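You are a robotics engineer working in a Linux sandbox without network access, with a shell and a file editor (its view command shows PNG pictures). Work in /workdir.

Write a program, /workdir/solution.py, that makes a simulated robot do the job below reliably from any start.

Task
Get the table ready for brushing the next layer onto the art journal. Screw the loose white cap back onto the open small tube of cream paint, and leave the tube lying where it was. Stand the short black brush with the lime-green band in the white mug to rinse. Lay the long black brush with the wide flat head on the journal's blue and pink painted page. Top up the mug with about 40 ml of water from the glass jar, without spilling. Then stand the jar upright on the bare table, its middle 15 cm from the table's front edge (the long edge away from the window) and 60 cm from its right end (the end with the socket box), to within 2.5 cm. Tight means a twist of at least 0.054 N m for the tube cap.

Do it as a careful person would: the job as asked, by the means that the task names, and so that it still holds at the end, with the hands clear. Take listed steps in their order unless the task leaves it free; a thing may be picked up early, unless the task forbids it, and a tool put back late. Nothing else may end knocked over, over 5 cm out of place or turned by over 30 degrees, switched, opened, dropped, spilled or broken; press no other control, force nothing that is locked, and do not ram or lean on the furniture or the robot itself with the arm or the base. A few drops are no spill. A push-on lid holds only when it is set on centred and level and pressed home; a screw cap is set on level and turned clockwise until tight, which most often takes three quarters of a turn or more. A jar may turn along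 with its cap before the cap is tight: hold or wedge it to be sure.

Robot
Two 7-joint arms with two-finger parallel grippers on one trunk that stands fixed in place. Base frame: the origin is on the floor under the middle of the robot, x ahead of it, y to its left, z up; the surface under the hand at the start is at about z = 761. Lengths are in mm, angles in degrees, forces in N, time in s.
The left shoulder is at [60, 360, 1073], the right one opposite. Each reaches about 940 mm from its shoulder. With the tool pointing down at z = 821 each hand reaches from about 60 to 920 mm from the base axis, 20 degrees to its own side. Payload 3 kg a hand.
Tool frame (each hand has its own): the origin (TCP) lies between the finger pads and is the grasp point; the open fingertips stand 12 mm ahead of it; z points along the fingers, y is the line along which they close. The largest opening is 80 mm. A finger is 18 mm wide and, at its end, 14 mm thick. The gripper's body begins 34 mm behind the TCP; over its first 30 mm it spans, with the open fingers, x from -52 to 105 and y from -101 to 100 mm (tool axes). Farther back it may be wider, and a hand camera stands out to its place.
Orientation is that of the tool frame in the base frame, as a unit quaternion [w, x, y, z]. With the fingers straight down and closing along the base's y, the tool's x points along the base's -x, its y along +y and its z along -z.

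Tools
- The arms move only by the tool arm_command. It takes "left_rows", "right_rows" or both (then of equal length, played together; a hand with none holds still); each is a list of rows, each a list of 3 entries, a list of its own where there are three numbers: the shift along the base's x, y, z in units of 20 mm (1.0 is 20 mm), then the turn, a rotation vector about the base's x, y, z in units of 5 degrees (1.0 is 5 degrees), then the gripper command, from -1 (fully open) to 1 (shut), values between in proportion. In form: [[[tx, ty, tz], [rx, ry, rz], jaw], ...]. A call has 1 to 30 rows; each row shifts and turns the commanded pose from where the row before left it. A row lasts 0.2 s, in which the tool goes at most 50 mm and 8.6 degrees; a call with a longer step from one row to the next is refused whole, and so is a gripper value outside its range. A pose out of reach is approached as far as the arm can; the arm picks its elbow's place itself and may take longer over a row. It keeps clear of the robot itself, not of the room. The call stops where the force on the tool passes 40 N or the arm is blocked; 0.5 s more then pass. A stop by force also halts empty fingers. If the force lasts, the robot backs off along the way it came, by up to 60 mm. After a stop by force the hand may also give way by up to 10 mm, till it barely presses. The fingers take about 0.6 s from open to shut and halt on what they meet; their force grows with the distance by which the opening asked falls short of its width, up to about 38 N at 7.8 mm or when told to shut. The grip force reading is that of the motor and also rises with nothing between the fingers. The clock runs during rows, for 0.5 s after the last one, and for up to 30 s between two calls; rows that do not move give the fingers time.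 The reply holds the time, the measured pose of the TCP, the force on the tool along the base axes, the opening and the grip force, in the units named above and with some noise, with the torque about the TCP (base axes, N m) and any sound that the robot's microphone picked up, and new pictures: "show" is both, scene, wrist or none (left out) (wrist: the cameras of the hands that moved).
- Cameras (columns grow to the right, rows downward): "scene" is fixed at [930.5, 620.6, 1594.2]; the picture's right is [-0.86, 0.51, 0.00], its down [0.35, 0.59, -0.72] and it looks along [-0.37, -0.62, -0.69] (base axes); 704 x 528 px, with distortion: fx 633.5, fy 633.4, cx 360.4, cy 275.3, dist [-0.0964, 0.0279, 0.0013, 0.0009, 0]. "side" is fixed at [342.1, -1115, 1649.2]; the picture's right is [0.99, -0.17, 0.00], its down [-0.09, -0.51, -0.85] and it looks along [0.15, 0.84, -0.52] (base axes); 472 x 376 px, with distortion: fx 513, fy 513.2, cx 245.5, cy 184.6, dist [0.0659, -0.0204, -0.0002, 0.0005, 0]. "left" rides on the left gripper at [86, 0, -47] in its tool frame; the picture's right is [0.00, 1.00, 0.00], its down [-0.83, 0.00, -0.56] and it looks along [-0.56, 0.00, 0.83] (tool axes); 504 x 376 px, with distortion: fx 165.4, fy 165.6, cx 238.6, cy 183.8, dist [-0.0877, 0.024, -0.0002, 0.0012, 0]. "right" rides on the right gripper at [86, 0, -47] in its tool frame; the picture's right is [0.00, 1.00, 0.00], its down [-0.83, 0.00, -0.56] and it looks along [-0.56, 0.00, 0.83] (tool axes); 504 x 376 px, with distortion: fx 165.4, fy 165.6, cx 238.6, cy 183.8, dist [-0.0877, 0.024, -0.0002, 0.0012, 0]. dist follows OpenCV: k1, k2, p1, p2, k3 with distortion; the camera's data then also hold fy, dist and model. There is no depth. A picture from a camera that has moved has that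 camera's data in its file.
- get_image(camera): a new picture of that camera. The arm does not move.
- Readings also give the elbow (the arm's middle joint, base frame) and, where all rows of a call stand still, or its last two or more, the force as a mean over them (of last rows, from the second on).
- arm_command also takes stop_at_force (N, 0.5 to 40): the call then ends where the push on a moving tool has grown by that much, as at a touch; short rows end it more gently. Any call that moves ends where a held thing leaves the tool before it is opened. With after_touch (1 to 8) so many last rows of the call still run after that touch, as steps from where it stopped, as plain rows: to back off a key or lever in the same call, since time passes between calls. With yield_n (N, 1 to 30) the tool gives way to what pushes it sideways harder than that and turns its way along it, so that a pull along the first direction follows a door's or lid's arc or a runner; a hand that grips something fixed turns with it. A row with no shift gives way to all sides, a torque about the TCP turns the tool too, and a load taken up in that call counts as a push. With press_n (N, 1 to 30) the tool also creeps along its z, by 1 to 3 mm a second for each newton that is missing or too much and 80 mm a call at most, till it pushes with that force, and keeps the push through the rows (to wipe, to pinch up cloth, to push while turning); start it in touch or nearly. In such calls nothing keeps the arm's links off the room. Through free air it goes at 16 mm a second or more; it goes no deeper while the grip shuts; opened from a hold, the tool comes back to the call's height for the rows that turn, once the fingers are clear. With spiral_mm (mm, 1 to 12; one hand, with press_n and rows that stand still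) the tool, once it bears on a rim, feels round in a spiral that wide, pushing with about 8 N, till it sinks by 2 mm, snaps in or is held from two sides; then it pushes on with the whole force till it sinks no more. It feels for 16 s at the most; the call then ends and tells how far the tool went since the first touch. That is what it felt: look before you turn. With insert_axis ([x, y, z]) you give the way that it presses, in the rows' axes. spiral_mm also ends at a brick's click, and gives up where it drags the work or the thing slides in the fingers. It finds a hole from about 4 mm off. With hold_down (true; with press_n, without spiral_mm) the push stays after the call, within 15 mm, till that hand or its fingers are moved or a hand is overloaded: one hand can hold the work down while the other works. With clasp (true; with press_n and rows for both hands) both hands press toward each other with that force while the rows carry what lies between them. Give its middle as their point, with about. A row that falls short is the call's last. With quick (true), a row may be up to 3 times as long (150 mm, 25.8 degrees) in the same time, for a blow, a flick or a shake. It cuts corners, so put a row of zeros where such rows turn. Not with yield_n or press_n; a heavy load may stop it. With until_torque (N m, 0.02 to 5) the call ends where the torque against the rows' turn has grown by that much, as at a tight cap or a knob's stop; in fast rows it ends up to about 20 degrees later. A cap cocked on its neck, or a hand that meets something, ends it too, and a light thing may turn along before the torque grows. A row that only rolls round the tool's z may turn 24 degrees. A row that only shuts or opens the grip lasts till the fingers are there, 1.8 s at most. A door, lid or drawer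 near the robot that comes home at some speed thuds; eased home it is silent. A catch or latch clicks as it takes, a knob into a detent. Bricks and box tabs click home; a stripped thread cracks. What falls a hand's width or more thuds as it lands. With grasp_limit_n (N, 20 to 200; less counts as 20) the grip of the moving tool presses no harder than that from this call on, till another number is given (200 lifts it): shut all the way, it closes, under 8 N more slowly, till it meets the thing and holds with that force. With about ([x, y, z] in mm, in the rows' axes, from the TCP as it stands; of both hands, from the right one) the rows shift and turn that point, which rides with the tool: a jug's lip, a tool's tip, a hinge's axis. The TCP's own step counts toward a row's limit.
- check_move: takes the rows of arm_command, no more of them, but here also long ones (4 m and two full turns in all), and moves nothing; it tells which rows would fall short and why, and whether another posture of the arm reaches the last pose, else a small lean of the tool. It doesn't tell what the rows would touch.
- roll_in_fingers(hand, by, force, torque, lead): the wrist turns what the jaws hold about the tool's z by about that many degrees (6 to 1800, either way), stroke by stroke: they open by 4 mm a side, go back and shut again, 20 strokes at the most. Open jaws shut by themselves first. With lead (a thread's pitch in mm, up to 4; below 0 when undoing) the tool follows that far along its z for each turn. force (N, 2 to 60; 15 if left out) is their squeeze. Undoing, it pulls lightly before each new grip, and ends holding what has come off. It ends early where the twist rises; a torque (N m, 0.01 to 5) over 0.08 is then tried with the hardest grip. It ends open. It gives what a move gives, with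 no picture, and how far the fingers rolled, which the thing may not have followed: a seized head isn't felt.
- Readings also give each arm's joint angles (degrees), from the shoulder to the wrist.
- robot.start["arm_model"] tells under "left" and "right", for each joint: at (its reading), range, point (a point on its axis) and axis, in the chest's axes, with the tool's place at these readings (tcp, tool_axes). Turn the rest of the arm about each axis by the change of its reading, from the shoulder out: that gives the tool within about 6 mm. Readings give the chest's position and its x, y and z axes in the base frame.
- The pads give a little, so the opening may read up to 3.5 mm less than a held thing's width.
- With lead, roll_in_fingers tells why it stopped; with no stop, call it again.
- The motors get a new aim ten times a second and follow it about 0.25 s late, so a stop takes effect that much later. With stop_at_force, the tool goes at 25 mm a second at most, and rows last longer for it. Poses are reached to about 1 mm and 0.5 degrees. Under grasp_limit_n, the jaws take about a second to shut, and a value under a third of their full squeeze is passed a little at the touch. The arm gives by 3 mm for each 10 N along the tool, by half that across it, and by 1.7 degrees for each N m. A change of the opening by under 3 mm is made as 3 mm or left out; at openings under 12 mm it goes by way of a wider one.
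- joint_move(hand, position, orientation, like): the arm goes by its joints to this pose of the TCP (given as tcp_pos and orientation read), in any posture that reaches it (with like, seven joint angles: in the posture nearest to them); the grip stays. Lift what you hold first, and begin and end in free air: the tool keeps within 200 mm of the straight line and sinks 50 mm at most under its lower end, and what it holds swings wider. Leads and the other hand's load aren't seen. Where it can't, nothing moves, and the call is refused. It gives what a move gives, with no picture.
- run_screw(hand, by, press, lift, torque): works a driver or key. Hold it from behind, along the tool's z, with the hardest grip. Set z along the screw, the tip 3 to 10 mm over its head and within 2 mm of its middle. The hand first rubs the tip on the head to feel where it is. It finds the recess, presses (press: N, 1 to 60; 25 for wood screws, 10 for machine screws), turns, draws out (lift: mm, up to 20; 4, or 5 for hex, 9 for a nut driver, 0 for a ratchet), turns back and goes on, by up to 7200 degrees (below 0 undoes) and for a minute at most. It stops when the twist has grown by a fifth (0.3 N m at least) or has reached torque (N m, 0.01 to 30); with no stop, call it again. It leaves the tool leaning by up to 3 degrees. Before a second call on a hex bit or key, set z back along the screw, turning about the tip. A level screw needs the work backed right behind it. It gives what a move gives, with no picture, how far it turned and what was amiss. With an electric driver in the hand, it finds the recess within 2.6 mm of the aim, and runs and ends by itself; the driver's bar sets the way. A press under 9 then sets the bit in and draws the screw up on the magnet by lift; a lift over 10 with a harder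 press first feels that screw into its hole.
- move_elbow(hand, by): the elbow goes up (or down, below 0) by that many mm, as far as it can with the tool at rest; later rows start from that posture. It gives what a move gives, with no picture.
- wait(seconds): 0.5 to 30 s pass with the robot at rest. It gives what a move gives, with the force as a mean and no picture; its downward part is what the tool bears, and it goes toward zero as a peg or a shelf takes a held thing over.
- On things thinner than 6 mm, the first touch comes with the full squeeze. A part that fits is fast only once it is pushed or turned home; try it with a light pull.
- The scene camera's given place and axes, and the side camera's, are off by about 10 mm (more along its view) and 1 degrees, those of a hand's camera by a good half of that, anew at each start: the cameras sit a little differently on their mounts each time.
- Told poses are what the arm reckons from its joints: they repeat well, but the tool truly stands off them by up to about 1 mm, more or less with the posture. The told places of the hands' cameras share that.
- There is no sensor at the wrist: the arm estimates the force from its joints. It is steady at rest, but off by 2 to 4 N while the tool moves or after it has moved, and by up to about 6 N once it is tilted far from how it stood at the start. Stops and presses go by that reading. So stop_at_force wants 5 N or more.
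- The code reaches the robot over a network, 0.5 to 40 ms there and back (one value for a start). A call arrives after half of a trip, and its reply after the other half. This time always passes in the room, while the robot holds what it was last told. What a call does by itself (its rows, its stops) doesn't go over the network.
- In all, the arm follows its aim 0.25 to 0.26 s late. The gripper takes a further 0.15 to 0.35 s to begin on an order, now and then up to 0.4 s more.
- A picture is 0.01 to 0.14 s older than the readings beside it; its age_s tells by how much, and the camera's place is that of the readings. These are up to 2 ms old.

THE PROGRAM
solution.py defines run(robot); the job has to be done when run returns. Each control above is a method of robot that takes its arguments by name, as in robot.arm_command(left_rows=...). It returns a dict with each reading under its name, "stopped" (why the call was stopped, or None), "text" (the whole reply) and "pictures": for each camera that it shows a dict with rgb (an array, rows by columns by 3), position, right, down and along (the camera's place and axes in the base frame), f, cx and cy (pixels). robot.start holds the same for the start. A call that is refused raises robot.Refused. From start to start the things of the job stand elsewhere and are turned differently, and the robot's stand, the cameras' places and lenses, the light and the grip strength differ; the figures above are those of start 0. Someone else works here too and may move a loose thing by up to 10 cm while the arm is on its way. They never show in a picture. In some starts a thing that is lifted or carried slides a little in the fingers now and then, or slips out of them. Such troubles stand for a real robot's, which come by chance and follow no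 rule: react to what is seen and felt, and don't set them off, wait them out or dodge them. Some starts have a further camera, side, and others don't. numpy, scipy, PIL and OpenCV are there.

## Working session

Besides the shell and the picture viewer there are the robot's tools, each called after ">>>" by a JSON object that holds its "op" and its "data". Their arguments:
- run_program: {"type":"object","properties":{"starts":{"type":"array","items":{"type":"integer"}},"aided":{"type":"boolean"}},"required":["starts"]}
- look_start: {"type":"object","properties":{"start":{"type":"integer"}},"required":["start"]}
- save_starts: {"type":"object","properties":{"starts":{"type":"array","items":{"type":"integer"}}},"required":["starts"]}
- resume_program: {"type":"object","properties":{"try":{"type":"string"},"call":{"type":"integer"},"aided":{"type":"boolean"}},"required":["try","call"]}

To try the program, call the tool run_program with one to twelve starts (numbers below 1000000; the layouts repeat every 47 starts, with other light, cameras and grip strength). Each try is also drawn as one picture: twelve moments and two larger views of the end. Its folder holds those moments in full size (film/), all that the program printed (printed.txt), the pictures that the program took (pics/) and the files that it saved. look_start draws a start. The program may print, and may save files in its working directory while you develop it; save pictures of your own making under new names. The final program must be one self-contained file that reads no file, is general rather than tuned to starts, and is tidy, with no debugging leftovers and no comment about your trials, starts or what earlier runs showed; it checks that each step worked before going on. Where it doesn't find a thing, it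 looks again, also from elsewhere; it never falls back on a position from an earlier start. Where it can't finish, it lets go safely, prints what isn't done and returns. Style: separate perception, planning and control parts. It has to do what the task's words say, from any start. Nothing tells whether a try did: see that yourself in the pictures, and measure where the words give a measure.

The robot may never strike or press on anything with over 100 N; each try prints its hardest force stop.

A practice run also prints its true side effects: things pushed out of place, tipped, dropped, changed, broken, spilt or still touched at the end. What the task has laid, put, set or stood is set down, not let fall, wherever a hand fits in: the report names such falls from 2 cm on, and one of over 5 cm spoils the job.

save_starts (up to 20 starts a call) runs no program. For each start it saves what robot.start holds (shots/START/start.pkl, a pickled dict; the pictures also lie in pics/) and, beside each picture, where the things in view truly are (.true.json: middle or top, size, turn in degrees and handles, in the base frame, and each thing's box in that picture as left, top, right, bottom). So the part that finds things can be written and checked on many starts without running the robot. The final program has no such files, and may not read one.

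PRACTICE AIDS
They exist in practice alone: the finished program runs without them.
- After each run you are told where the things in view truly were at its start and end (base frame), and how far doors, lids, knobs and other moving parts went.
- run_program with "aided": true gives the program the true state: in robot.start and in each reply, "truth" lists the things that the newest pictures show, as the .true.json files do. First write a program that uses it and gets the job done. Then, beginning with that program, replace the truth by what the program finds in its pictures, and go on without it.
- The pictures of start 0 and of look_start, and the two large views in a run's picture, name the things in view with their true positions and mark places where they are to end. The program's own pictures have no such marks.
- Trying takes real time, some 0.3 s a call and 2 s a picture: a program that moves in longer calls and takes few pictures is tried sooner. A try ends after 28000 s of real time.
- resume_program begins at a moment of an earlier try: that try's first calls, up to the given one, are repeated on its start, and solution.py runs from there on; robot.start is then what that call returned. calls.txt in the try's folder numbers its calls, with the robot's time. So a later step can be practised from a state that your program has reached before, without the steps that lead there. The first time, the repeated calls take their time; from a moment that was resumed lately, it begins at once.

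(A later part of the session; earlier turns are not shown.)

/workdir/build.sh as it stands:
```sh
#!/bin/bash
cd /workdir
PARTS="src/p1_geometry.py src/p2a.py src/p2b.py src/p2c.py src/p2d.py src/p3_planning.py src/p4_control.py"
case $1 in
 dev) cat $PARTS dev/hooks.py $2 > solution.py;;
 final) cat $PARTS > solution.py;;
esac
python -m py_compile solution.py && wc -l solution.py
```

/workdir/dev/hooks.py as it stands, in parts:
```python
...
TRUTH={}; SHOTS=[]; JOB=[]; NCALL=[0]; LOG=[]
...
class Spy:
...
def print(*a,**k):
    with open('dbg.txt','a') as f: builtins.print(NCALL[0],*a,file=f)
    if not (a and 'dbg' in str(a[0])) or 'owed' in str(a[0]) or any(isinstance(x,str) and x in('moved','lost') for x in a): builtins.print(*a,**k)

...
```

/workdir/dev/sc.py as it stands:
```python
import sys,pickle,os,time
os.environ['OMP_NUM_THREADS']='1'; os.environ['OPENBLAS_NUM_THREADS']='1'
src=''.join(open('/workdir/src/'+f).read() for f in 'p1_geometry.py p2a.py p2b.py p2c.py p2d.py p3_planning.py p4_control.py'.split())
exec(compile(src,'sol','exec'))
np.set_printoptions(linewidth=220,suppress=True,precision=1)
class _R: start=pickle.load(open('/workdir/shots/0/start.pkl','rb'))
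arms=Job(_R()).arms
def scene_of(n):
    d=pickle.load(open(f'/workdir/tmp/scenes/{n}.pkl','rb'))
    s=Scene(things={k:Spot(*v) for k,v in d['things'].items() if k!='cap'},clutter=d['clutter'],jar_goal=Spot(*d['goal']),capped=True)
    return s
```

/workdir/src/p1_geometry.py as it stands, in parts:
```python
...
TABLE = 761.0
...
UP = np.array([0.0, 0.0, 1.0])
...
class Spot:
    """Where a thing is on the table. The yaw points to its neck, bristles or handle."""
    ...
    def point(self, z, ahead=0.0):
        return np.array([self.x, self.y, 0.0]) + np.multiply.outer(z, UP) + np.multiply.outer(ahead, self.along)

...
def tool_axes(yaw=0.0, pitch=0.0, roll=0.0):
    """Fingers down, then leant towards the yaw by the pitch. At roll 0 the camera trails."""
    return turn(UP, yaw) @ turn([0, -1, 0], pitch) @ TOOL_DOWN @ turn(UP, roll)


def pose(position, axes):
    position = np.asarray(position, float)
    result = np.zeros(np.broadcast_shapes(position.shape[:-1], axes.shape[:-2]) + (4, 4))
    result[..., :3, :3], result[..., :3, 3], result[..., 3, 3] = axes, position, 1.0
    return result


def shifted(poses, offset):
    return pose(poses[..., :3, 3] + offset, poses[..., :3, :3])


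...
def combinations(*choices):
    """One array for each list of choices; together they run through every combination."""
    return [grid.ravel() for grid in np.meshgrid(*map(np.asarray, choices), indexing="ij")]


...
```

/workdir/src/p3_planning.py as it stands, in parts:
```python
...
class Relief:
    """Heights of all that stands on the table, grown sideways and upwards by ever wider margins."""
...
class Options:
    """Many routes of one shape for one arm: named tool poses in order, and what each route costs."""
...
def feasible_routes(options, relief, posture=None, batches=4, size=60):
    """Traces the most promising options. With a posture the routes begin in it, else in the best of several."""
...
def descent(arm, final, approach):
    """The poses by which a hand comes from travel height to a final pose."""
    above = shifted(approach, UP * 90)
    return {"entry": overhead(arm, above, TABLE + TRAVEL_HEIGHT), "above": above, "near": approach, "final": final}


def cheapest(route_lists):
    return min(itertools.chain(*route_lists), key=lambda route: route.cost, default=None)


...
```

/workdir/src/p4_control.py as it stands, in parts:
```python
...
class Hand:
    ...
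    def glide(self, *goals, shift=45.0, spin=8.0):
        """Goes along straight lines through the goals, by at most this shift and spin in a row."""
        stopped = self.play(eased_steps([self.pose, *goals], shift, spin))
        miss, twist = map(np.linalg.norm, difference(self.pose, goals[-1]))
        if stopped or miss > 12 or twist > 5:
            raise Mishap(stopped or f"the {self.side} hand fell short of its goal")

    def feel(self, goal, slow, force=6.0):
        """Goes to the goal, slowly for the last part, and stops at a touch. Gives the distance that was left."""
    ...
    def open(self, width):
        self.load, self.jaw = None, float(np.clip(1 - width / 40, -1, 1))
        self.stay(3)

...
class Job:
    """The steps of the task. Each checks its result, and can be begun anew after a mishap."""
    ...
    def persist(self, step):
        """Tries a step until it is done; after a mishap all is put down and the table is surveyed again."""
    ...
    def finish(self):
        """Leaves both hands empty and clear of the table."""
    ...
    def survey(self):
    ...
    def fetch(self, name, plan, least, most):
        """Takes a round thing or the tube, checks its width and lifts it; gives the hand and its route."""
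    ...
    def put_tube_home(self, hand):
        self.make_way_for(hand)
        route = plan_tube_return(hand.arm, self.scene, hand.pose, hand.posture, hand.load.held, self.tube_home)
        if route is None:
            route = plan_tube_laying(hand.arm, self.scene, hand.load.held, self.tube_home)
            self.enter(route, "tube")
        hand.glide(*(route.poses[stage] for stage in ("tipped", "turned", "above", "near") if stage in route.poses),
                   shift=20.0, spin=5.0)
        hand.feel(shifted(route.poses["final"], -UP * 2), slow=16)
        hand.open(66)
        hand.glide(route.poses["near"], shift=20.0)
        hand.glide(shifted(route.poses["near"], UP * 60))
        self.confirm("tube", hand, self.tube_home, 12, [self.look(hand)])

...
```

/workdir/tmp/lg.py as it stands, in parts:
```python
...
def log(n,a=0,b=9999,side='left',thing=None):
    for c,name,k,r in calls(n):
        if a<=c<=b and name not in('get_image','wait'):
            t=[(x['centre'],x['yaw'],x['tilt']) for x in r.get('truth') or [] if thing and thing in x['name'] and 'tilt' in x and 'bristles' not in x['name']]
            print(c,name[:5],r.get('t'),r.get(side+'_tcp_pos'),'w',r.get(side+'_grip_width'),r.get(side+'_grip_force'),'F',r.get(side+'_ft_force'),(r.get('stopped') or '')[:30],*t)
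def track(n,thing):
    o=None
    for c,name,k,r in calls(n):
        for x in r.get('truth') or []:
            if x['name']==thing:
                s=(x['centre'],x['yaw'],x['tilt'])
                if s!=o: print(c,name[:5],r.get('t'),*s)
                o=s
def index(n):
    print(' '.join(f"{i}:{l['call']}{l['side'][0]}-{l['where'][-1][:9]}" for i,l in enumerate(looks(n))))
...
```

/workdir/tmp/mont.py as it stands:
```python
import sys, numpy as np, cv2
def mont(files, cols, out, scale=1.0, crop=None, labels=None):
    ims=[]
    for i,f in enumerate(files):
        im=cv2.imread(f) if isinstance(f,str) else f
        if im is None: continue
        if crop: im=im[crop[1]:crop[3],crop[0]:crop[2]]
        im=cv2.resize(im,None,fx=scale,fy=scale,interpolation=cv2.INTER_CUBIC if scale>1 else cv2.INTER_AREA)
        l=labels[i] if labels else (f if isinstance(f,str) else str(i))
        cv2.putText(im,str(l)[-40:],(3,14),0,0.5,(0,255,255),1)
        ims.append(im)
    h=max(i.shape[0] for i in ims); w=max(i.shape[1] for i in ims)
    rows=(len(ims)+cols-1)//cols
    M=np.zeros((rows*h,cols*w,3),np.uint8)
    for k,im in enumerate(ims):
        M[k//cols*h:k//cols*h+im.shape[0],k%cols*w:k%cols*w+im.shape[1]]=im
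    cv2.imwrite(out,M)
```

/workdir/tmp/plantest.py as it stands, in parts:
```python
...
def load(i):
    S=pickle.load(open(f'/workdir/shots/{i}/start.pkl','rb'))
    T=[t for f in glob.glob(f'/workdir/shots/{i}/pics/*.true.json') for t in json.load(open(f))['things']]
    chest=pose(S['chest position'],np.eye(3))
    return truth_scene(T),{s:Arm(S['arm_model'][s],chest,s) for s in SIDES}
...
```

>>> {"op": "resume_program", "data": {"try": "048_start37", "call": 154, "aided": true}}

```text
start 37: the program ran to its end; ended at 1196 s after 524 calls; force stops 1, the hardest at 40 N; side effects: none; picture: runs/054_start37/film.png
truly, at the start (base frame, mm): small cream paint tube middle [430.0, 180.0, 772.0], turned -90.0 degrees; lime-banded brush middle [638.0, 29.0, 766.0], turned 1.0 degrees; rinsing mug middle [859.0, 18.0, 810.0], turned 89.0 degrees; wide flat brush middle [629.0, -155.0, 767.0], turned -3.0 degrees; art journal middle [667.0, 122.0, 766.0], turned -89.0 degrees; water jar middle [918.0, -212.0, 825.0], turned -74.0 degrees; table front top [345.0, 100.0, 760.0], turned -90.0 degrees; pink grid ruler middle [524.0, 229.0, 762.0], turned -91.0 degrees; clip lever middle [670.0, 201.0, 777.0], turned to -1.5 degrees (shut -31.0, open 30.0); heat tool switch middle [736.0, -371.0, 816.0], slid to 0.0 (shut 0.0, open 12.0); bulldog clip middle [669.0, 210.0, 769.0], turned -89.0 degrees; large pink paint tube middle [682.0, 287.0, 774.0], turned -82.0 degrees; painted page middle [667.0, 123.0, 771.0], turned to -0.0 degrees (shut 0.0, open 180.0); ribbon offcut middle [573.0, 371.0, 762.0], its own corners [[555.0, 388.0, 762.0], [578.0, 350.0, 762.0], [591.0, 355.0, 762.0], [568.0, 393.0, 762.0]], 100% lying open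; tube cap middle [743.0, 258.0, 779.0], turned 100.0 degrees; large peach paint tube middle [686.0, 340.0, 774.0], turned -90.0 degrees
truly, at the end (base frame, mm): small cream paint tube middle [426.0, 177.0, 772.0], turned 89.0 degrees; lime-banded brush middle [888.0, 37.0, 843.0], turned -120.0 degrees; rinsing mug middle [859.0, 18.0, 810.0], turned 89.0 degrees; wide flat brush middle [659.0, 117.0, 777.0], turned 29.0 degrees; art journal middle [667.0, 122.0, 766.0], turned -89.0 degrees; water jar middle [369.0, -143.0, 824.0], turned 17.0 degrees; table front top [345.0, 100.0, 760.0], turned -90.0 degrees; white canvas board middle [562.0, 630.0, 761.0], turned -87.0 degrees; ribbon offcut middle [573.0, 371.0, 762.0], its own corners [[555.0, 388.0, 762.0], [578.0, 350.0, 762.0], [591.0, 355.0, 762.0], [568.0, 393.0, 762.0]], 100% lying open
truly, parts that move: clip lever turns from -31 (shut) to 30 (open) degrees: -1.5 at the start, -31 to -1.5 on the way, -31 at the end; heat tool switch slides from 0 (shut) to 12 (open) mm: 0 at the start, 0 to 0 on the way, 0 at the end; painted page turns from 0 (shut) to 180 (open) degrees: -0 at the start, -0 to -0 on the way, -0 at the end; cream paint dab slides from 0 (shut) to 1 (open) mm: -0 at the start, -0 to -0 on the way, -0 at the end; lime-banded brush bristles turns from -45 (shut) to 45 (open) degrees: 0.1 at the start, -0.5 to 0.1 on the way, -0.4 at the end; peach paint dab slides from 0 (shut) to 1 (open) mm: -0 at the start, -0 to -0 on the way, -0 at the end; pink paint dab slides from 0 (shut) to 1 (open) mm: -0 at the start, -0 to -0 on the way, -0 at the end; red paint dab slides from 0 (shut) to 1 (open) mm: -0 at the start, -0 to -0 on the way, -0 at the end
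  dbg follow relocate mug lost Spot(x=876.8000000000002, y=18.3, yaw=-180.0)
  dbg follow relocate mug lost Spot(x=876.8000000000002, y=18.3, yaw=-180.0)
  SOUND 155 heard: thud
  STOP 155 arm_command stopped in row 30 (left hand): the held thing left the tool; the commanded pose is now the measured one
trouble: the tube slipped out of the fingers
  STOP 254 roll_in_fingers the twist at the wrist rose to the torque asked for
  STOP 263 arm_command stopped in row 1 (left hand): the force on the tool passed its limit at 40 N (the readings are from after the stop); the commanded pose is now the measured one
  dbg follow relocate mug lost Spot(x=876.7, y=18.0, yaw=-180.0)
  dbg owed 40.0 196.8
trouble: the jar slid in the fingers
trouble: the jar had to be stood down on the way
  dbg owed 40.0 196.8
  dbg owed -2.4 154.4
all done
cpu 114
```

View /workdir/runs/054_start37/film.png

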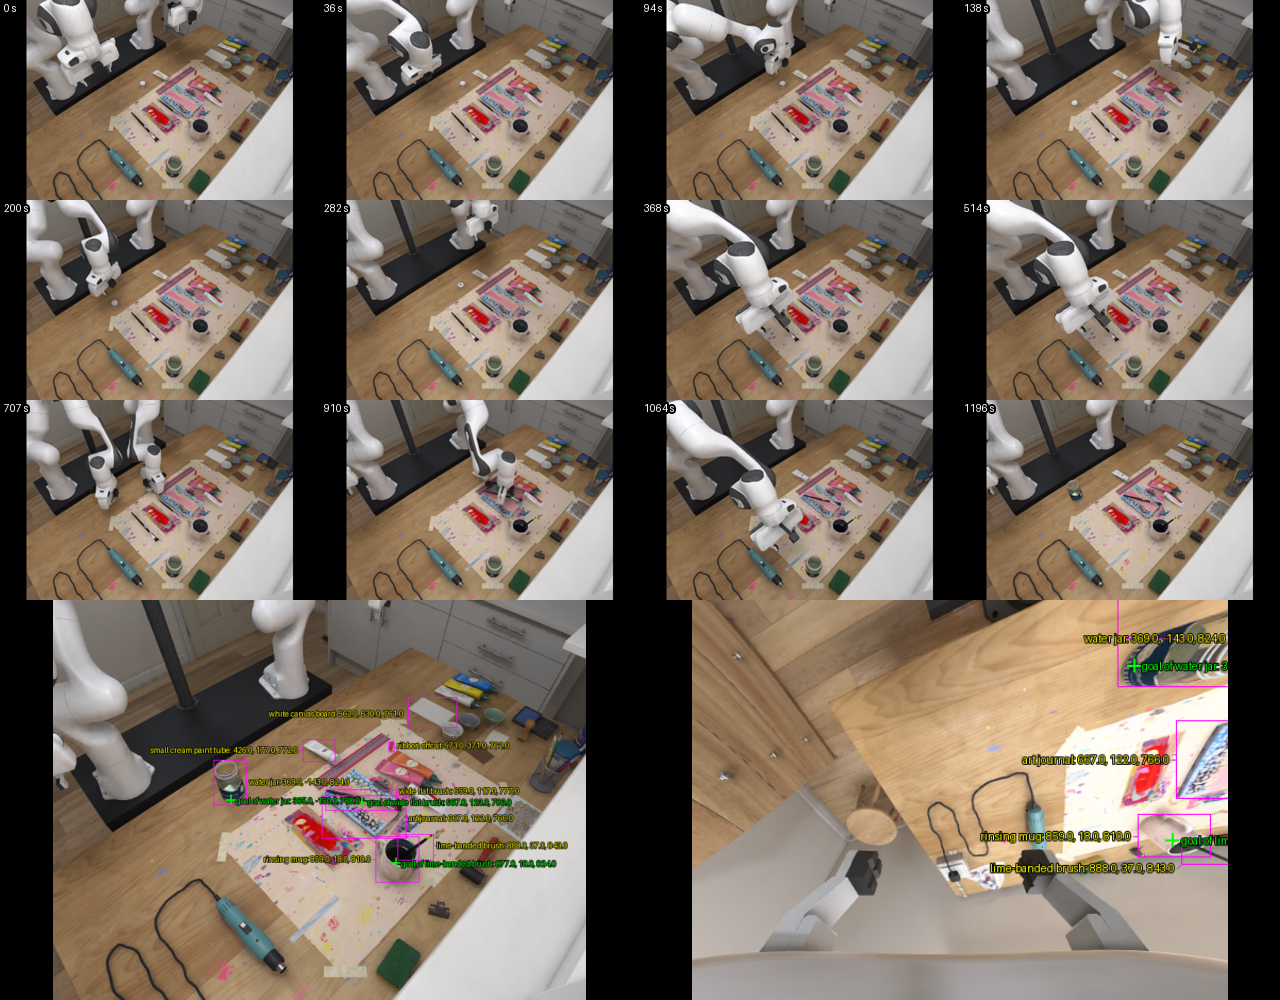

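```bash
cd /workdir && head -70 runs/054_start37/dbg.txt | cut -c1-170; sed -n 1,60p tmp/lg.py
```

```text
45   dbg search best_fit page [667.5 122.3   1.4] 0.62
45   dbg search best_fit mug [876.4  18.    0. ] 0.71
45   dbg search best_fit jar [ 918.  -212.4    0. ] 0.52
45   dbg search best_fit tube [ 4.248e+02  1.785e+02 -4.000e-01] 0.82
45   dbg search best_fit cap [404.7  22.2   0. ] 0.71
45   dbg search best_fit long brush [ 636.9 -154.7   -2.8] 0.76
45   dbg search best_fit short brush [644.   29.2   1.7] 0.77
59   dbg fetch feel right 1.2
60   dbg fetch shut right 35.2 19.8
67   dbg turn_cap_over feel left 0.3
68   dbg turn_cap_over shut left 35.2 18.9
76   dbg put_cap_down feel left -0.0
122   dbg search best_fit page [667.5 122.3   1.4] 0.63
122   dbg search best_fit mug [ 876.8   18.3 -180. ] 0.71
122   dbg search best_fit jar [ 918.4 -212.4    0. ] 0.51
122   dbg search best_fit tube [ 4.246e+02  1.785e+02 -4.000e-01] 0.82
122   dbg search best_fit cap [ 396.2 -189.1    0. ] 0.79
122   dbg search best_fit long brush [ 636.9 -154.6   -2.8] 0.76
122   dbg search best_fit short brush [644.2  29.2   1.5] 0.77
136   dbg fetch feel right 0.1
137   dbg fetch shut right 35.2 19.6
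143   dbg relocate best_fit mug [ 872.8   16.5 -180. ] 0.5
146   dbg relocate best_fit mug [ 871.6   16.  -180. ] 0.25
146   dbg follow relocate mug lost Spot(x=876.8000000000002, y=18.3, yaw=-180.0)
149   dbg relocate best_fit mug [ 959.3  -95.7 -180. ] 0.11
149   dbg follow relocate mug lost Spot(x=876.8000000000002, y=18.3, yaw=-180.0)
149   dbg relocate best_fit tube [ 4.261e+02  1.782e+02 -4.000e-01] 0.61
152   dbg fetch feel left 0.1
153   dbg fetch shut left 39.8 19.2
155   SOUND 155 heard: thud
155   STOP 155 arm_command stopped in row 30 (left hand): the held thing left the tool; the commanded pose is now the measured one
156 trouble: the tube slipped out of the fingers
159   dbg put_cap_down feel right 0.4
207   dbg search best_fit page [667.5 122.3   1.4] 0.62
207   dbg search best_fit mug [876.7  18.    0. ] 0.71
207   dbg search best_fit jar [ 918.3 -212.3    0. ] 0.52
207   dbg search best_fit tube [468.8  73.5 -97.6] 0.64
207   dbg search best_fit cap [ 395.2 -190.4    0. ] 0.79
207   dbg search best_fit long brush [ 636.9 -154.6   -2.6] 0.76
207   dbg search best_fit short brush [644.   29.2   1.4] 0.77
221   dbg fetch feel right -0.8
222   dbg fetch shut right 35.0 18.5
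228   dbg relocate best_fit jar [ 918.3 -212.3    0. ] 0.55
231   dbg relocate best_fit tube [468.9  73.2 -97.9] 0.58
234   dbg relocate best_fit tube [573.9  98.4 -94.8] 0.62
237   dbg fetch feel left -0.8
238   dbg fetch shut left 39.8 19.3
250   dbg set_cap_on_neck find_neck [-0.2  1.3  0.6]
252   dbg set_cap_on_neck feel right 6.4
254   STOP 254 roll_in_fingers the twist at the wrist rose to the torque asked for
254   dbg screw_on call 462.0
262   dbg put_tube_home feel left 1.6
263   STOP 263 arm_command stopped in row 1 (left hand): the force on the tool passed its limit at 40 N (the readings are from after the stop); the commanded pose is now 
267   dbg relocate best_fit mug [ 866.4   12.3 -180. ] 0.16
267   dbg follow relocate mug lost Spot(x=876.7, y=18.0, yaw=-180.0)
267   dbg relocate best_fit tube [425.8 177.4  -1.4] 0.59
272   dbg relocate best_fit jar [ 919.5 -213.1    0. ] 0.51
275   dbg relocate best_fit mug [ 787.1 -125.3    0. ] 0.43
278   dbg pinch_brush brush_grip short brush [152.   0.   0.   0.   0.] [-0.  1.  0.]
280   dbg reach_beside_brush feel left 3.8
281   dbg pinch_brush shut left 5.1 19.5
296   dbg stand_short_brush feel left -0.2
311   dbg relocate best_fit jar [ 925.7 -212.     0. ] 0.36
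311   dbg relocate best_fit mug [ 879.1   17.6 -180. ] 0.51
314   dbg pinch_brush brush_grip long brush [110.   0.   0.   0.   0.] [0. 0. 0.]
316   dbg reach_beside_brush feel left 3.6
317   dbg pinch_brush shut left 10.8 19.5
333   dbg lay_brush feel left -0.1
344   dbg lay_long_brush feel left 4.6
362   dbg water_in_jar water_level 62.2
import pickle,sys,glob,numpy as np
sys.path.insert(0,'/workdir/tmp')
from mont import mont
def rundir(n):
    n=str(n).split('_'); return glob.glob(f'/workdir/runs/{int(n[0]):03d}_'+(f'start{n[1]}' if len(n)>1 else '*'))[0]
def looks(n): return pickle.load(open(rundir(n)+'/looks.pkl','rb'))
def calls(n): return pickle.load(open(rundir(n)+'/log.pkl','rb'))
def log(n,a=0,b=9999,side='left',thing=None):
    for c,name,k,r in calls(n):
        if a<=c<=b and name not in('get_image','wait'):
            t=[(x['centre'],x['yaw'],x['tilt']) for x in r.get('truth') or [] if thing and thing in x['name'] and 'tilt' in x and 'bristles' not in x['name']]
            print(c,name[:5],r.get('t'),r.get(side+'_tcp_pos'),'w',r.get(side+'_grip_width'),r.get(side+'_grip_force'),'F',r.get(side+'_ft_force'),(r.get('stopped') or '')[:30],*t)
def track(n,thing):
    o=None
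    for c,name,k,r in calls(n):
        for x in r.get('truth') or []:
            if x['name']==thing:
                s=(x['centre'],x['yaw'],x['tilt'])
                if s!=o: print(c,name[:5],r.get('t'),*s)
                o=s
def index(n):
    print(' '.join(f"{i}:{l['call']}{l['side'][0]}-{l['where'][-1][:9]}" for i,l in enumerate(looks(n))))
def sheet(n,sel,cols=3,scale=1,crop=None,out='/workdir/tmp/m1.png'):
    L=looks(n); L=[L[i] for i in sel] if not callable(sel) else [l for l in L if sel(l)]
    mont([np.ascontiguousarray(l['pic']['rgb'][:,:,::-1]) for l in L],cols,out,scale,crop,[f"{l['call']} {l['side'][0]} {l['where'][-1]}" for l in L])
from scipy.spatial.transform import Rotation as Rot
def inhand(n,side,thing,a=0,b=9999):
    for c,name,k,r in calls(n):
        if a<=c<=b and name not in('get_image',):
            for x in r.get('truth') or []:
                if x['name']==thing:
                    R=Rot.from_quat(np.roll(r[side+'_orientation'],-1)).as_matrix(); p=np.array(r[side+'_tcp_pos'])
                    print(c,name[:5],r['t'],p,'in hand',(R.T@(np.array(x['centre'])-p)).round(1),'tilt',x['tilt'],'yaw',x['yaw'],'w',r[side+'_grip_width'],'F',r[side+'_ft_force'],'T',r[side+'_wrist_torque'])
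```

```bash
cd /workdir && python - <<'E'
import sys; sys.path.insert(0,'tmp')
import lg
lg.log(54,236,268,'left','small cream')
print()
lg.log(54,150,158,'left','small cream')
lg.index(54)
E
sed -n 430,500p src/p3_planning.py
```

```text
236 arm_c 705.4 [466.6, 55.1, 780.9] w 66.0 0.0 F [0.8, 0.4, 1.7]  ([469.0, 73.0, 773.0], -7.0, 83)
237 arm_c 707.1 [466.3, 54.8, 774.7] w 66.0 0.1 F [0.7, 1.3, 0.2]  ([469.0, 73.0, 773.0], -7.0, 83)
238 arm_c 709.4 [466.2, 54.7, 774.6] w 39.8 19.3 F [0.4, 1.3, 0.2]  ([469.0, 73.0, 773.0], -7.0, 83)
239 arm_c 711.5 [466.9, 55.5, 830.8] w 39.8 18.8 F [0.0, 0.1, -1.3]  ([469.0, 74.0, 828.0], -7.0, 82)
240 arm_c 716.8 [431.5, 60.7, 911.4] w 39.8 17.9 F [-1.4, 0.1, 3.0]  ([431.0, 61.0, 893.0], 5.0, 1)
241 arm_c 721.6 [431.7, 60.9, 911.5] w 39.8 18.7 F [-0.8, -0.5, 2.6]  ([432.0, 61.0, 893.0], 5.0, 1)
242 arm_c 722.3 [431.7, 60.7, 911.4] w 39.8 18.3 F [-0.7, -0.3, 2.4]  ([432.0, 61.0, 893.0], 5.0, 1)
245 arm_c 727.3 [431.7, 60.7, 911.4] w 39.8 18.7 F [-0.8, -0.4, 2.7]  ([432.0, 61.0, 893.0], 5.0, 1)
248 arm_c 730.6 [431.7, 60.7, 911.5] w 39.8 18.0 F [-0.4, 0.1, 3.3]  ([432.0, 61.0, 893.0], 5.0, 1)
251 arm_c 733.3 [431.8, 60.5, 911.4] w 39.8 18.1 F [-0.6, -0.5, 3.5]  ([432.0, 61.0, 893.0], 5.0, 1)
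252 arm_c 736.5 [431.9, 60.8, 910.1] w 39.8 18.4 F [-0.5, -0.7, 2.8] stopped in row 13 (right hand) ([432.0, 61.0, 891.0], 5.0, 0)
253 arm_c 738.0 [431.9, 60.8, 909.6] w 39.8 18.2 F [-0.6, -1.2, -0.3]  ([432.0, 61.0, 891.0], 5.0, 0)
254 roll_ 777.6 [431.9, 60.9, 910.5] w 39.8 18.4 F [-0.1, -0.5, 2.0] the twist at the wrist rose to ([432.0, 61.0, 891.0], -2.0, 1)
255 arm_c 779.1 [431.9, 60.9, 910.5] w 39.8 18.0 F [-0.1, -0.5, 2.0]  ([432.0, 61.0, 891.0], -2.0, 1)
256 arm_c 779.8 [432.0, 61.1, 910.4] w 39.8 17.5 F [-0.5, -0.5, 2.1]  ([432.0, 61.0, 891.0], -2.0, 1)
257 arm_c 780.9 [432.0, 60.9, 910.4] w 39.8 17.8 F [-0.9, -0.9, 2.5]  ([432.0, 61.0, 891.0], -2.0, 1)
258 joint 785.3 [432.0, 60.9, 910.4] w 39.8 17.5 F [-0.6, -0.9, 2.0]  ([432.0, 61.0, 891.0], -2.0, 1)
259 arm_c 791.9 [441.0, 153.7, 837.4] w 39.8 17.4 F [0.6, -0.7, 2.1]  ([423.0, 160.0, 835.0], 70.0, 82)
260 arm_c 793.4 [443.1, 178.0, 829.7] w 39.8 17.6 F [-0.2, 0.0, -0.8]  ([424.0, 178.0, 827.0], 88.0, 81)
261 arm_c 796.1 [444.4, 177.8, 790.6] w 39.8 18.2 F [0.4, -1.8, 1.0]  ([426.0, 178.0, 788.0], 89.0, 81)
262 arm_c 799.4 [444.7, 177.7, 775.1] w 39.8 18.0 F [0.3, -2.4, 3.8]  ([426.0, 178.0, 772.0], 89.0, 81)
263 arm_c 800.5 [444.3, 177.9, 773.6] w 65.5 0.0 F [-0.8, -0.5, 3.1] stopped in row 1 (left hand):  ([426.0, 177.0, 772.0], 89.0, 83)
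264 arm_c 802.0 [443.8, 177.8, 830.6] w 65.8 0.3 F [0.5, -0.8, 0.4]  ([426.0, 177.0, 772.0], 89.0, 83)
265 arm_c 802.9 [443.9, 178.2, 889.9] w 65.8 0.0 F [0.7, 0.2, 1.1]  ([426.0, 177.0, 772.0], 89.0, 83)
268 arm_c 815.5 [443.9, 178.3, 1091.8] w 65.8 0.1 F [0.6, -1.0, 1.6]  ([426.0, 177.0, 772.0], 89.0, 83)

150 arm_c 552.7 [444.3, 177.7, 820.0] w 66.0 0.1 F [1.3, 0.7, 1.0]  ([425.0, 179.0, 772.0], -90.0, 83)
151 arm_c 555.2 [444.8, 178.2, 781.1] w 66.0 0.3 F [1.3, -0.9, 1.0]  ([425.0, 179.0, 772.0], -90.0, 83)
152 arm_c 556.9 [443.8, 178.2, 775.6] w 66.0 0.1 F [0.9, -1.1, 1.3]  ([425.0, 179.0, 772.0], -90.0, 83)
153 arm_c 559.4 [443.8, 178.2, 775.6] w 39.8 19.2 F [0.8, -1.3, 1.4]  ([425.0, 178.0, 772.0], -90.0, 83)
154 arm_c 561.5 [443.2, 178.1, 830.0] w 39.8 19.4 F [0.4, 0.0, -0.7]  ([425.0, 178.0, 826.0], -90.0, 82)
155 arm_c 568.0 [432.3, 69.3, 912.2] w 29.7 0.0 F [-1.0, -1.3, 3.0] stopped in row 30 (left hand): ([466.0, 72.0, 774.0], -8.0, 85)
157 arm_c 571.7 [432.0, 68.8, 912.3] w 0.0 25.9 F [-1.2, -1.0, 2.3]  ([469.0, 73.0, 773.0], -7.0, 83)
158 arm_c 573.8 [432.2, 69.0, 912.2] w 0.0 25.4 F [-1.5, -0.7, 2.6]  ([469.0, 73.0, 773.0], -7.0, 83)
0:7l-look_arou 1:10l-look_arou 2:13l-look_arou 3:16l-look_arou 4:21l-look_arou 5:28r-look_arou 6:31r-look_arou 7:34r-look_arou 8:37r-look_arou 9:40r-look_arou 10:45r-look_arou 11:50r-close_in 12:53r-close_in 13:56r-close_in 14:84l-look_arou 15:87l-look_arou 16:90l-look_arou 17:93l-look_arou 18:98l-look_arou 19:105r-look_arou 20:108r-look_arou 21:111r-look_arou 22:114r-look_arou 23:117r-look_arou 24:122r-look_arou 25:127r-close_in 26:130r-close_in 27:133r-close_in 28:143l-close_in 29:146l-close_in 30:149l-close_in 31:169l-look_arou 32:172l-look_arou 33:175l-look_arou 34:178l-look_arou 35:183l-look_arou 36:190r-look_arou 37:193r-look_arou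 38:196r-look_arou 39:199r-look_arou 40:202r-look_arou 41:207r-look_arou 42:212r-close_in 43:215r-close_in 44:218r-close_in 45:228l-close_in 46:231l-close_in 47:234l-close_in 48:244r-set_cap_o 49:247r-set_cap_o 50:250r-set_cap_o 51:267l-put_tube_ 52:272l-close_in 53:275l-close_in 54:278l-close_in 55:283l-pinch_bru 56:288l-close_in 57:291l-close_in 58:294l-stand_sho 59:300l-stand_sho 60:303l-stand_sho 61:308l-close_in 62:311l-close_in 63:314l-close_in 64:319l-pinch_bru 65:324l-close_in 66:327l-close_in 67:330l-close_in 68:338l-lay_brush 69:347l-lay_long_ 70:353r-close_in 71:356r-close_in 72:359r-close_in 73:362r-water_in_ 74:365r-water_in_ 75:368r-water_in_ 76:374r-close_in 77:377r-close_in 78:380r-close_in 79:397l-look_arou 80:400l-look_arou 81:403l-look_arou 82:406l-look_arou 83:411l-look_arou 84:418r-look_arou 85:421r-look_arou 86:424r-look_arou 87:427r-look_arou 88:430r-look_arou 89:435r-look_arou 90:440r-close_in 91:443r-close_in 92:446r-close_in 93:449r-water_in_ 94:452r-water_in_ 95:455r-water_in_ 96:461r-close_in 97:464r-close_in 98:467r-close_in 99:475r-check_jar 100:479r-check_jar 101:482r-check_jar 102:490r-put_jar_a 103:497r-put_jar_a 104:500r-put_jar_a 105:506l-close_in 106:509l-close_in 107:512l-close_in 108:515l-water_in_ 109:518l-water_in_ 110:521l-water_in_
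    turned, tipped = (pose((level + share * (other - level))[:, :3, 3] * [1, 1, 0] + UP * height[:, None], tool_axes(yaw + share * way, lean))
                      for share, lean, height in ((0.45, TUBE_SLOPE, level[:, 2, 3] + 15), (0.8, pitch / 2, other[:, 2, 3])))
    return turned, tipped, np.where(np.abs(way) < 300, np.abs(way) / 180, np.inf)


def tube_options(arm, poses, cost, held):
    """Routes with the tube; held is the tool's pose as seen from the plain grip of tube_grip."""
    held = np.broadcast_to(held, (len(cost), 4, 4))
    crimp = carried(np.linalg.inv(held), np.array([[TUBE_GRIP_AHEAD + TUBE_LENGTH / 2, y, 0] for y in (-26, 0, 26)]))
    return Options(arm, poses, cost, 66, "final", crimp, ("lifted", "turned", "tipped", "shown"), {"held": held})


def plan_tube_grip(arm, scene):
    """Takes the tube and holds it neck up over the bare table, the fingers towards the other arm."""
    x, y, height, yaw, round_about = combinations([60.0, 20, 100], [0.0, 60, 120], [150.0, 175, 200], [-90.0, -75, -105], [0, 1])
    shown = pose(np.stack([scene.jar_goal.x + x, y, TABLE + height], -1), tool_axes(yaw, 90))
    grips = np.tile(tube_grip(scene, scene.things["tube"]), (len(x), 1, 1))
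    near = shifted(grips, UP * 55)
    turned, tipped, cost = tube_transfer(near, shown, round_about)
    poses = descent(arm, grips, near) | {"lifted": near, "turned": turned, "tipped": tipped, "shown": shown}
    cost = cost + np.abs(x - 60) / 80 + np.abs(y - 40) / 150 + (height - 150) / 60 + np.abs(yaw + 90) / 30
    return cheapest([feasible_routes(tube_options(arm, poses, cost, np.eye(4)), Relief(scene, ["tube"]))])


def plan_tube_return(arm, scene, start, posture, held, home):
    starts, finals = np.tile(start @ np.linalg.inv(held), (2, 1, 1)), np.tile(tube_grip(scene, home), (2, 1, 1))
    near = shifted(finals, UP * 55)
    turned, tipped, cost = tube_transfer(near, starts, np.arange(2))
    poses = {"start": starts, "tipped": tipped, "turned": turned, "near": near, "final": finals}
    options = tube_options(arm, {name: plain @ held for name, plain in poses.items()}, cost, held)
    return cheapest([feasible_routes(options, Relief(scene, ["tube"]), posture)])


def plan_tube_laying(arm, scene, held, home):
    """Brings the held tube down to its home from travel height."""
    finals = (tube_grip(scene, home) @ held)[None]
    options = tube_options(arm, descent(arm, finals, shifted(finals, UP * 55)), np.zeros(1), held)
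    return cheapest([feasible_routes(options, Relief(scene, ["tube"]))])


def plan_tube_shift(arms, scene, home):
    """Takes a strayed tube in any way that lets the hand lay it back at its home."""
    lean, roll = combinations([0.0, 18, -18, 33, -33], [0.0, 180])
    held = pose(-UP * np.abs(lean)[:, None] / 10, turn([0, 1, 0], lean) @ turn(UP, roll))
    grips, relief, routes = tube_grip(scene, scene.things["tube"]) @ held, Relief(scene, ["tube"]), []
    for arm in arms.values():
        poses = descent(arm, grips, shifted(grips, UP * 55)) | {"lifted": shifted(grips, UP * 55)}
        routes += feasible_routes(tube_options(arm, poses, np.abs(lean) / 20, held), relief)
    return with_sequel(routes, lambda route: posture_kind(route, "lifted"),
                       lambda route: plan_tube_return(arms[route.side], scene, route.poses["lifted"], route.postures["lifted"],
                                                      route.notes["held"], home))


def brush_grip(scene, name, shape):
    """Pinches of a lying brush, one for each row of shape: distance from the tip, pitch, roll, cant and skew.

    Also gives where the brush's tip and end then are in the tool frame, and the way to a close journal edge.
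    """
    brush, length, radius = scene.things[name], BRUSH_LENGTH[name], BRUSH_RADIUS[name]
    reach, pitch, roll, cant, skew = shape.T
    page = scene.things["page"]
    floor = TABLE + PAGE_HEIGHT * on_page(page, brush.point(0.0))
    opening = brush_opening(np.abs(skew).max())
    axes = turn(brush.along, cant) @ tool_axes(brush.yaw, pitch, roll)
    lowest = (finger_points(opening) @ np.swapaxes(axes, 1, 2))[..., 2].min(1)
    upward = turn(brush.along, cant) @ UP
    position = brush.point(floor + radius, length / 2 - reach) + upward * ((0.8 - radius - lowest) / upward[:, 2])[:, None]
    held = carried(np.linalg.inv(pose(position, axes)), brush.point(floor + radius, [length / 2, -length / 2]))
    outward = heading(brush.yaw + 90) * np.sign((page.point(0.0) - position) @ heading(brush.yaw + 90))[:, None]
    along, gaps = combinations([-FINGER_HALF_WIDTH, FINGER_HALF_WIDTH], np.arange(0, 30, 0.25))
    blocked = on_page(page, position[:, None] + along[:, None] * brush.along + gaps[:, None] * outward[:, None], 1.0)
```

```bash
cd /workdir && sed -i 's/hand.feel(shifted(route.poses\["final"\], -UP \* 2), slow=16)/hand.feel(shifted(route.poses["final"], -UP * 0.5), slow=16)/' src/p4_control.py && grep -n "slow=16" src/p4_control.py && cat > dev/x_caponly.py <<'E'


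def run(robot):
    spy = Spy(robot)
    try:
        job = Job(spy)
        print(job.persist(job.cap_tube))
        job.finish()
    except Exception:
        traceback.print_exc(limit=-3, file=sys.stdout)
    finally:
        pickle.dump(SHOTS, open('looks.pkl', 'wb')); pickle.dump(LOG, open('log.pkl', 'wb'))
E
./build.sh dev dev/x_caponly.py
```

```text
433:        hand.feel(shifted(route.poses["final"], -UP * 0.5), slow=16)
2521 solution.py
```

>>> {"op": "resume_program", "data": {"try": "048_start37", "call": 276, "aided": true}}

```text
start 37: the program ran to its end; ended at 1297 s after 402 calls; force stops 0; side effects: cream tube was pushed out of place; picture: runs/055_start37/film.png
truly, at the start (base frame, mm): small cream paint tube middle [430.0, 180.0, 772.0], turned -90.0 degrees; lime-banded brush middle [638.0, 29.0, 766.0], turned 1.0 degrees; rinsing mug middle [859.0, 18.0, 810.0], turned 89.0 degrees; wide flat brush middle [629.0, -155.0, 767.0], turned -3.0 degrees; art journal middle [667.0, 122.0, 766.0], turned -89.0 degrees; water jar middle [918.0, -212.0, 825.0], turned -74.0 degrees; table front top [345.0, 100.0, 760.0], turned -90.0 degrees; pink grid ruler middle [524.0, 229.0, 762.0], turned -91.0 degrees; clip lever middle [670.0, 201.0, 777.0], turned to -1.5 degrees (shut -31.0, open 30.0); heat tool switch middle [736.0, -371.0, 816.0], slid to 0.0 (shut 0.0, open 12.0); bulldog clip middle [669.0, 210.0, 769.0], turned -89.0 degrees; large pink paint tube middle [682.0, 287.0, 774.0], turned -82.0 degrees; painted page middle [667.0, 123.0, 771.0], turned to -0.0 degrees (shut 0.0, open 180.0); ribbon offcut middle [573.0, 371.0, 762.0], its own corners [[555.0, 388.0, 762.0], [578.0, 350.0, 762.0], [591.0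, 355.0, 762.0], [568.0, 393.0, 762.0]], 100% lying open; tube cap middle [743.0, 258.0, 779.0], turned 100.0 degrees; large peach paint tube middle [686.0, 340.0, 774.0], turned -90.0 degrees
truly, at the end (base frame, mm): small cream paint tube middle [414.0, 134.0, 772.0], turned -161.0 degrees; lime-banded brush middle [638.0, 29.0, 766.0], turned 1.0 degrees; rinsing mug middle [859.0, 18.0, 810.0], turned 89.0 degrees; wide flat brush middle [629.0, -155.0, 767.0], turned -3.0 degrees; art journal middle [667.0, 122.0, 766.0], turned -89.0 degrees; water jar middle [918.0, -212.0, 825.0], turned -74.0 degrees; table front top [345.0, 100.0, 760.0], turned -90.0 degrees; white canvas board middle [562.0, 630.0, 761.0], turned -87.0 degrees; ribbon offcut middle [573.0, 371.0, 762.0], its own corners [[555.0, 388.0, 762.0], [578.0, 350.0, 762.0], [591.0, 355.0, 762.0], [568.0, 393.0, 762.0]], 100% lying open
truly, parts that move: clip lever turns from -31 (shut) to 30 (open) degrees: -1.5 at the start, -1.5 to -1.5 on the way, -1.5 at the end; heat tool switch slides from 0 (shut) to 12 (open) mm: 0 at the start, 0 to 0 on the way, 0 at the end; painted page turns from 0 (shut) to 180 (open) degrees: -0 at the start, -0 to -0 on the way, -0 at the end; cream paint dab slides from 0 (shut) to 1 (open) mm: -0 at the start, -0 to -0 on the way, -0 at the end; lime-banded brush bristles turns from -45 (shut) to 45 (open) degrees: 0.1 at the start, 0.1 to 0.1 on the way, 0.1 at the end; peach paint dab slides from 0 (shut) to 1 (open) mm: -0 at the start, -0 to -0 on the way, -0 at the end; pink paint dab slides from 0 (shut) to 1 (open) mm: -0 at the start, -0 to -0 on the way, -0 at the end; red paint dab slides from 0 (shut) to 1 (open) mm: -0 at the start, -0 to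 -0 on the way, -0 at the end
  SOUND 73 heard: thud
  STOP 73 arm_command stopped in row 26 (left hand): the held thing left the tool; the commanded pose is now the measured one
trouble: the cap slipped out of the fingers
  STOP 134 arm_command stopped in row 7 (right hand): the held thing left the tool; the commanded pose is now the measured one
trouble: the cap slipped out of the fingers
  SOUND 289 heard: thud
  STOP 289 arm_command stopped in row 8 (left hand): the held thing left the tool; the commanded pose is now the measured one
trouble: the tube slipped out of the fingers
  STOP 388 roll_in_fingers the twist at the wrist rose to the torque asked for
True
```

```bash
cd /workdir && grep -v "page\|mug\|jar\|brush" runs/055_start37/dbg.txt | cut -c1-150; python - <<'E'
import sys; sys.path.insert(0,'tmp')
import lg
lg.track(55,'small cream paint tube')
E
```

```text
45   dbg search best_fit tube [415.6 134.7 -70.7] 0.82
45   dbg search best_fit cap [ 394.4 -186.3    0. ] 0.79
59   dbg fetch feel right 0.8
60   dbg fetch shut right 35.4 19.1
67   dbg turn_cap_over feel left 0.8
68   dbg turn_cap_over shut left 35.2 18.5
73   SOUND 73 heard: thud
73   STOP 73 arm_command stopped in row 26 (left hand): the held thing left the tool; the commanded pose is now the measured one
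74 trouble: the cap slipped out of the fingers
118   dbg search best_fit tube [415.6 135.1 -71. ] 0.82
118   dbg search best_fit cap [ 390.2 -239.2    0. ] 0.75
132   dbg fetch feel right 0.1
133   dbg fetch shut right 34.7 19.1
134   STOP 134 arm_command stopped in row 7 (right hand): the held thing left the tool; the commanded pose is now the measured one
135 trouble: the cap slipped out of the fingers
180   dbg search best_fit tube [415.5 134.8 -70.7] 0.82
180   dbg search best_fit cap [ 389.5 -238.7    0. ] 0.73
194   dbg fetch feel right 0.0
195   dbg fetch shut right 34.5 19.8
202   dbg turn_cap_over feel left 0.5
203   dbg turn_cap_over shut left 34.7 17.9
211   dbg put_cap_down feel left 0.1
257   dbg search best_fit tube [415.5 135.2 -71. ] 0.81
257   dbg search best_fit cap [ 397.3 -190.7    0. ] 0.79
271   dbg fetch feel right -0.2
272   dbg fetch shut right 35.4 19.2
284   dbg relocate best_fit tube [415.  133.9 -70.6] 0.62
287   dbg fetch feel left -0.0
288   dbg fetch shut left 39.8 18.7
289   SOUND 289 heard: thud
289   STOP 289 arm_command stopped in row 8 (left hand): the held thing left the tool; the commanded pose is now the measured one
290 trouble: the tube slipped out of the fingers
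293   dbg put_cap_down feel right 0.5
341   dbg search best_fit tube [401.2 162.7 -68.2] 0.82
341   dbg search best_fit cap [ 395.7 -191.1    0. ] 0.79
355   dbg fetch feel right -0.1
356   dbg fetch shut right 35.2 19.1
371   dbg fetch feel left -0.7
372   dbg fetch shut left 39.8 19.1
384   dbg set_cap_on_neck find_neck [0.2 0.  1.5]
386   dbg set_cap_on_neck feel right 6.6
388   STOP 388 roll_in_fingers the twist at the wrist rose to the torque asked for
388   dbg screw_on call 446.0
395   dbg put_tube_home feel left 1.1
400 True
1 joint 494.9 [416.0, 134.0, 772.0] -161.0 83
288 arm_c 1045.1 [415.0, 134.0, 772.0] -160.0 83
289 arm_c 1047.4 [402.0, 162.0, 772.0] -158.0 83
372 arm_c 1197.2 [400.0, 161.0, 772.0] -157.0 83
373 arm_c 1199.3 [400.0, 161.0, 827.0] -157.0 83
374 arm_c 1205.2 [431.0, 59.0, 892.0] -180.0 1
386 arm_c 1226.7 [431.0, 59.0, 891.0] -180.0 0
387 arm_c 1228.2 [431.0, 60.0, 890.0] -180.0 0
388 roll_ 1267.4 [431.0, 59.0, 891.0] 179.0 1
390 arm_c 1269.6 [431.0, 60.0, 891.0] 179.0 1
391 arm_c 1270.7 [431.0, 59.0, 891.0] 179.0 1
393 arm_c 1279.0 [414.0, 134.0, 827.0] -161.0 82
394 arm_c 1281.5 [415.0, 134.0, 787.0] -160.0 82
395 arm_c 1284.6 [414.0, 134.0, 772.0] -160.0 82
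396 arm_c 1286.1 [414.0, 134.0, 772.0] -161.0 83
```

View /workdir/runs/055_start37/film.png

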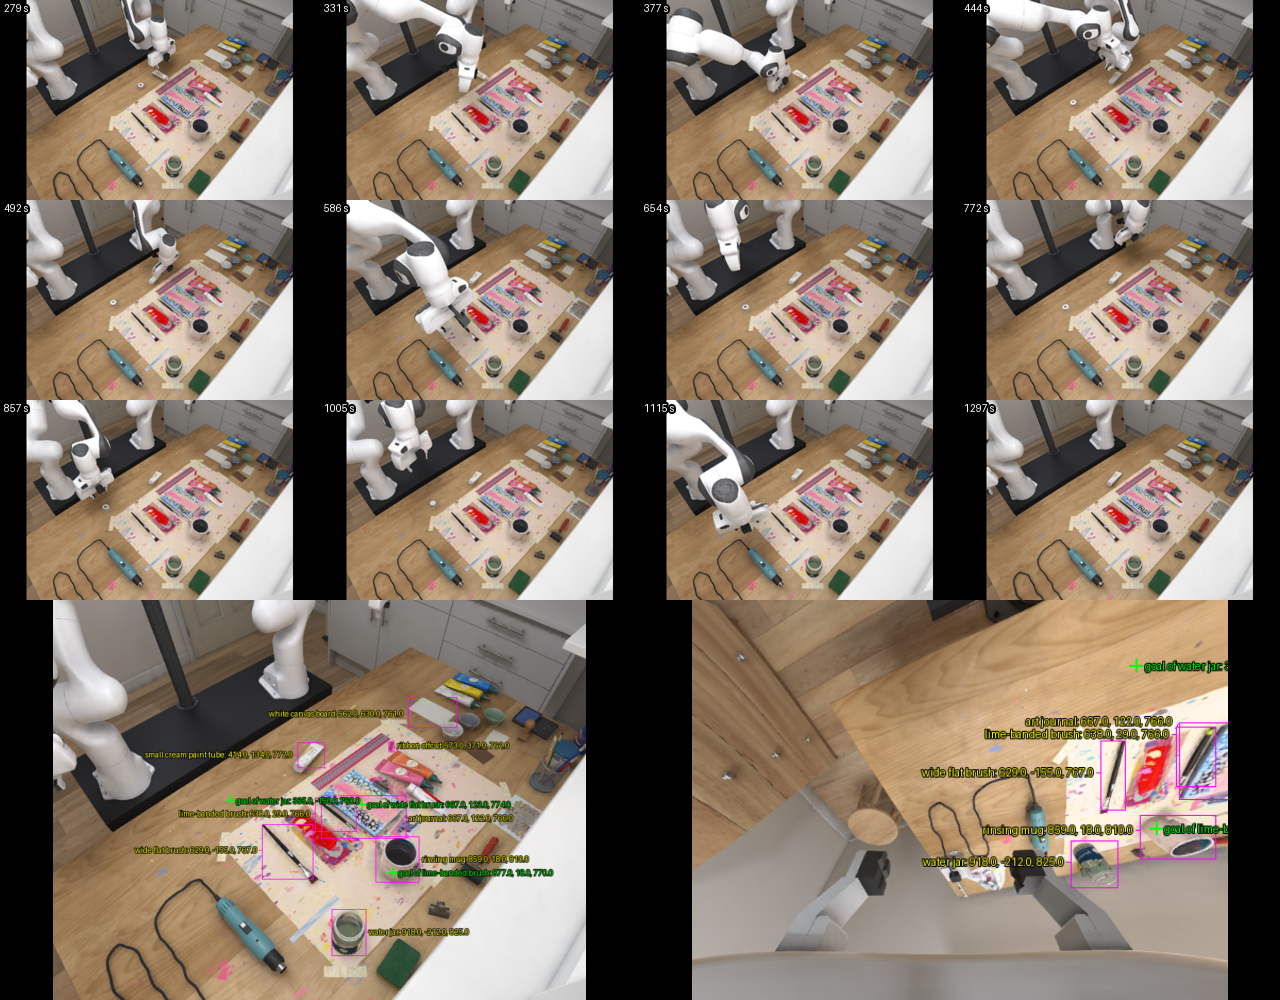

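```bash
cd /workdir && cat > dev/x_rim.py <<'E'


def plan_rim(arms, scene):
    cap, relief = scene.things["cap"], Relief(scene, ["cap"])
    yaw, = combinations(np.arange(-180.0, 180, 30))
    grips = pose(cap.point(TABLE + 16), tool_axes(yaw, -23, 180))
    laid = pose(cap.point(TABLE + 20), tool_axes(yaw, 45, 180))
    later = {"lifted": shifted(grips, UP * 14), "tipped": shifted(laid, UP * 12), "laid": laid, "away": shifted(laid, UP * 50)}
    return cheapest(feasible_routes(Options(arm, descent(arm, grips, shifted(grips, UP * 50)) | later, 0 * yaw, 56, "final"), relief)
                    for arm in arms.values())


def run(robot):
    spy = Spy(robot)
    try:
        job = Job(spy)
        job.survey()
        hand, route = job.fetch("cap", lambda: plan_rim(job.arms, job.scene), 30, 38)
        hand.glide(route.poses["tipped"], spin=4.0)
        hand.feel(shifted(route.poses["laid"], -UP * 1), slow=15)
        hand.open(70)
        hand.glide(route.poses["away"], shift=15.0)
        job.survey()
        print('now', list(job.scene.things), TRUTH['cap'])
        print(job.persist(job.cap_tube))
        job.finish()
    except Exception:
        traceback.print_exc(limit=-3, file=sys.stdout)
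    finally:
        pickle.dump(SHOTS, open('looks.pkl', 'wb')); pickle.dump(LOG, open('log.pkl', 'wb'))
E
./build.sh dev dev/x_rim.py && python - <<'E'
import sys; sys.path.insert(0,'/workdir/dev'); sys.path.insert(0,'/workdir')
import sc, solution as S
for n in (0,1,2,3):
    s=sc.scene_of(n); r=S.plan_rim(sc.arms(n) if callable(sc.arms) else sc.arms,s); print(n, r and (r.side,r.cost))
E
```

```text
2539 solution.pyTraceback (most recent call last):
  File "<stdin>", line 4, in <module>
  File "/workdir/solution.py", line 2513, in plan_rim
    cap, relief = scene.things["cap"], Relief(scene, ["cap"])
                  ~~~~~~~~~~~~^^^^^^^
KeyError: 'cap'
```

```bash
cd /workdir && cat dev/sc.py; cat tmp/t73.py
```

```text
import sys,pickle,os,time
os.environ['OMP_NUM_THREADS']='1'; os.environ['OPENBLAS_NUM_THREADS']='1'
src=''.join(open('/workdir/src/'+f).read() for f in 'p1_geometry.py p2a.py p2b.py p2c.py p2d.py p3_planning.py p4_control.py'.split())
exec(compile(src,'sol','exec'))
np.set_printoptions(linewidth=220,suppress=True,precision=1)
class _R: start=pickle.load(open('/workdir/shots/0/start.pkl','rb'))
arms=Job(_R()).arms
def scene_of(n):
    d=pickle.load(open(f'/workdir/tmp/scenes/{n}.pkl','rb'))
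    s=Scene(things={k:Spot(*v) for k,v in d['things'].items() if k!='cap'},clutter=d['clutter'],jar_goal=Spot(*d['goal']),capped=True)
    return s
exec(open('/workdir/dev/sc.py').read())
rng=np.random.default_rng(int(sys.argv[1]))
for n in map(int,sys.argv[1:]):
    s=scene_of(n); g=s.jar_goal
    for k in range(2):
        c=Spot(g.x+rng.uniform(-30,110),rng.uniform(-300,g.y+250),rng.uniform(0,180))
        t=time.time(); s1=replace(s,things=s.things|{'cap':c}); r=plan_cap_offering(arms,s1); t1=time.time()-t
        s2=replace(s,things=s.things|{'tipped cap':c}); l=plan_cap_laying(arms,s2)
        print(n,np.array([c.x,c.y,c.yaw]),'offer',r and (round(float(r.cost),1),r.poses['offered'][:3,3],r.poses['offered'][:3,0],np.degrees(r.postures['offered']).round()),round(t1,1),'lay',l and (l.side,round(float(l.cost),1)),flush=True)
```

```bash
cd /workdir && python - <<'E'
exec(open('/workdir/dev/sc.py').read())
exec(open('/workdir/dev/x_rim.py').read().split('def run')[0])
for n in (0,1,2,3):
    s=scene_of(n); d=pickle.load(open(f'/workdir/tmp/scenes/{n}.pkl','rb')); s.things['cap']=Spot(*d['things']['cap']); r=plan_rim(arms,s); print(n, s.things['cap'], r and (r.side,r.cost))
E
```

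```text
0 Spot(x=400.4, y=38.3, yaw=0.0) None
1 Spot(x=448.9, y=-9.400000000000002, yaw=0.0) None
2 Spot(x=401.5, y=-9.600000000000001, yaw=0.0) None
3 Spot(x=401.2, y=38.8, yaw=0.0) None
```

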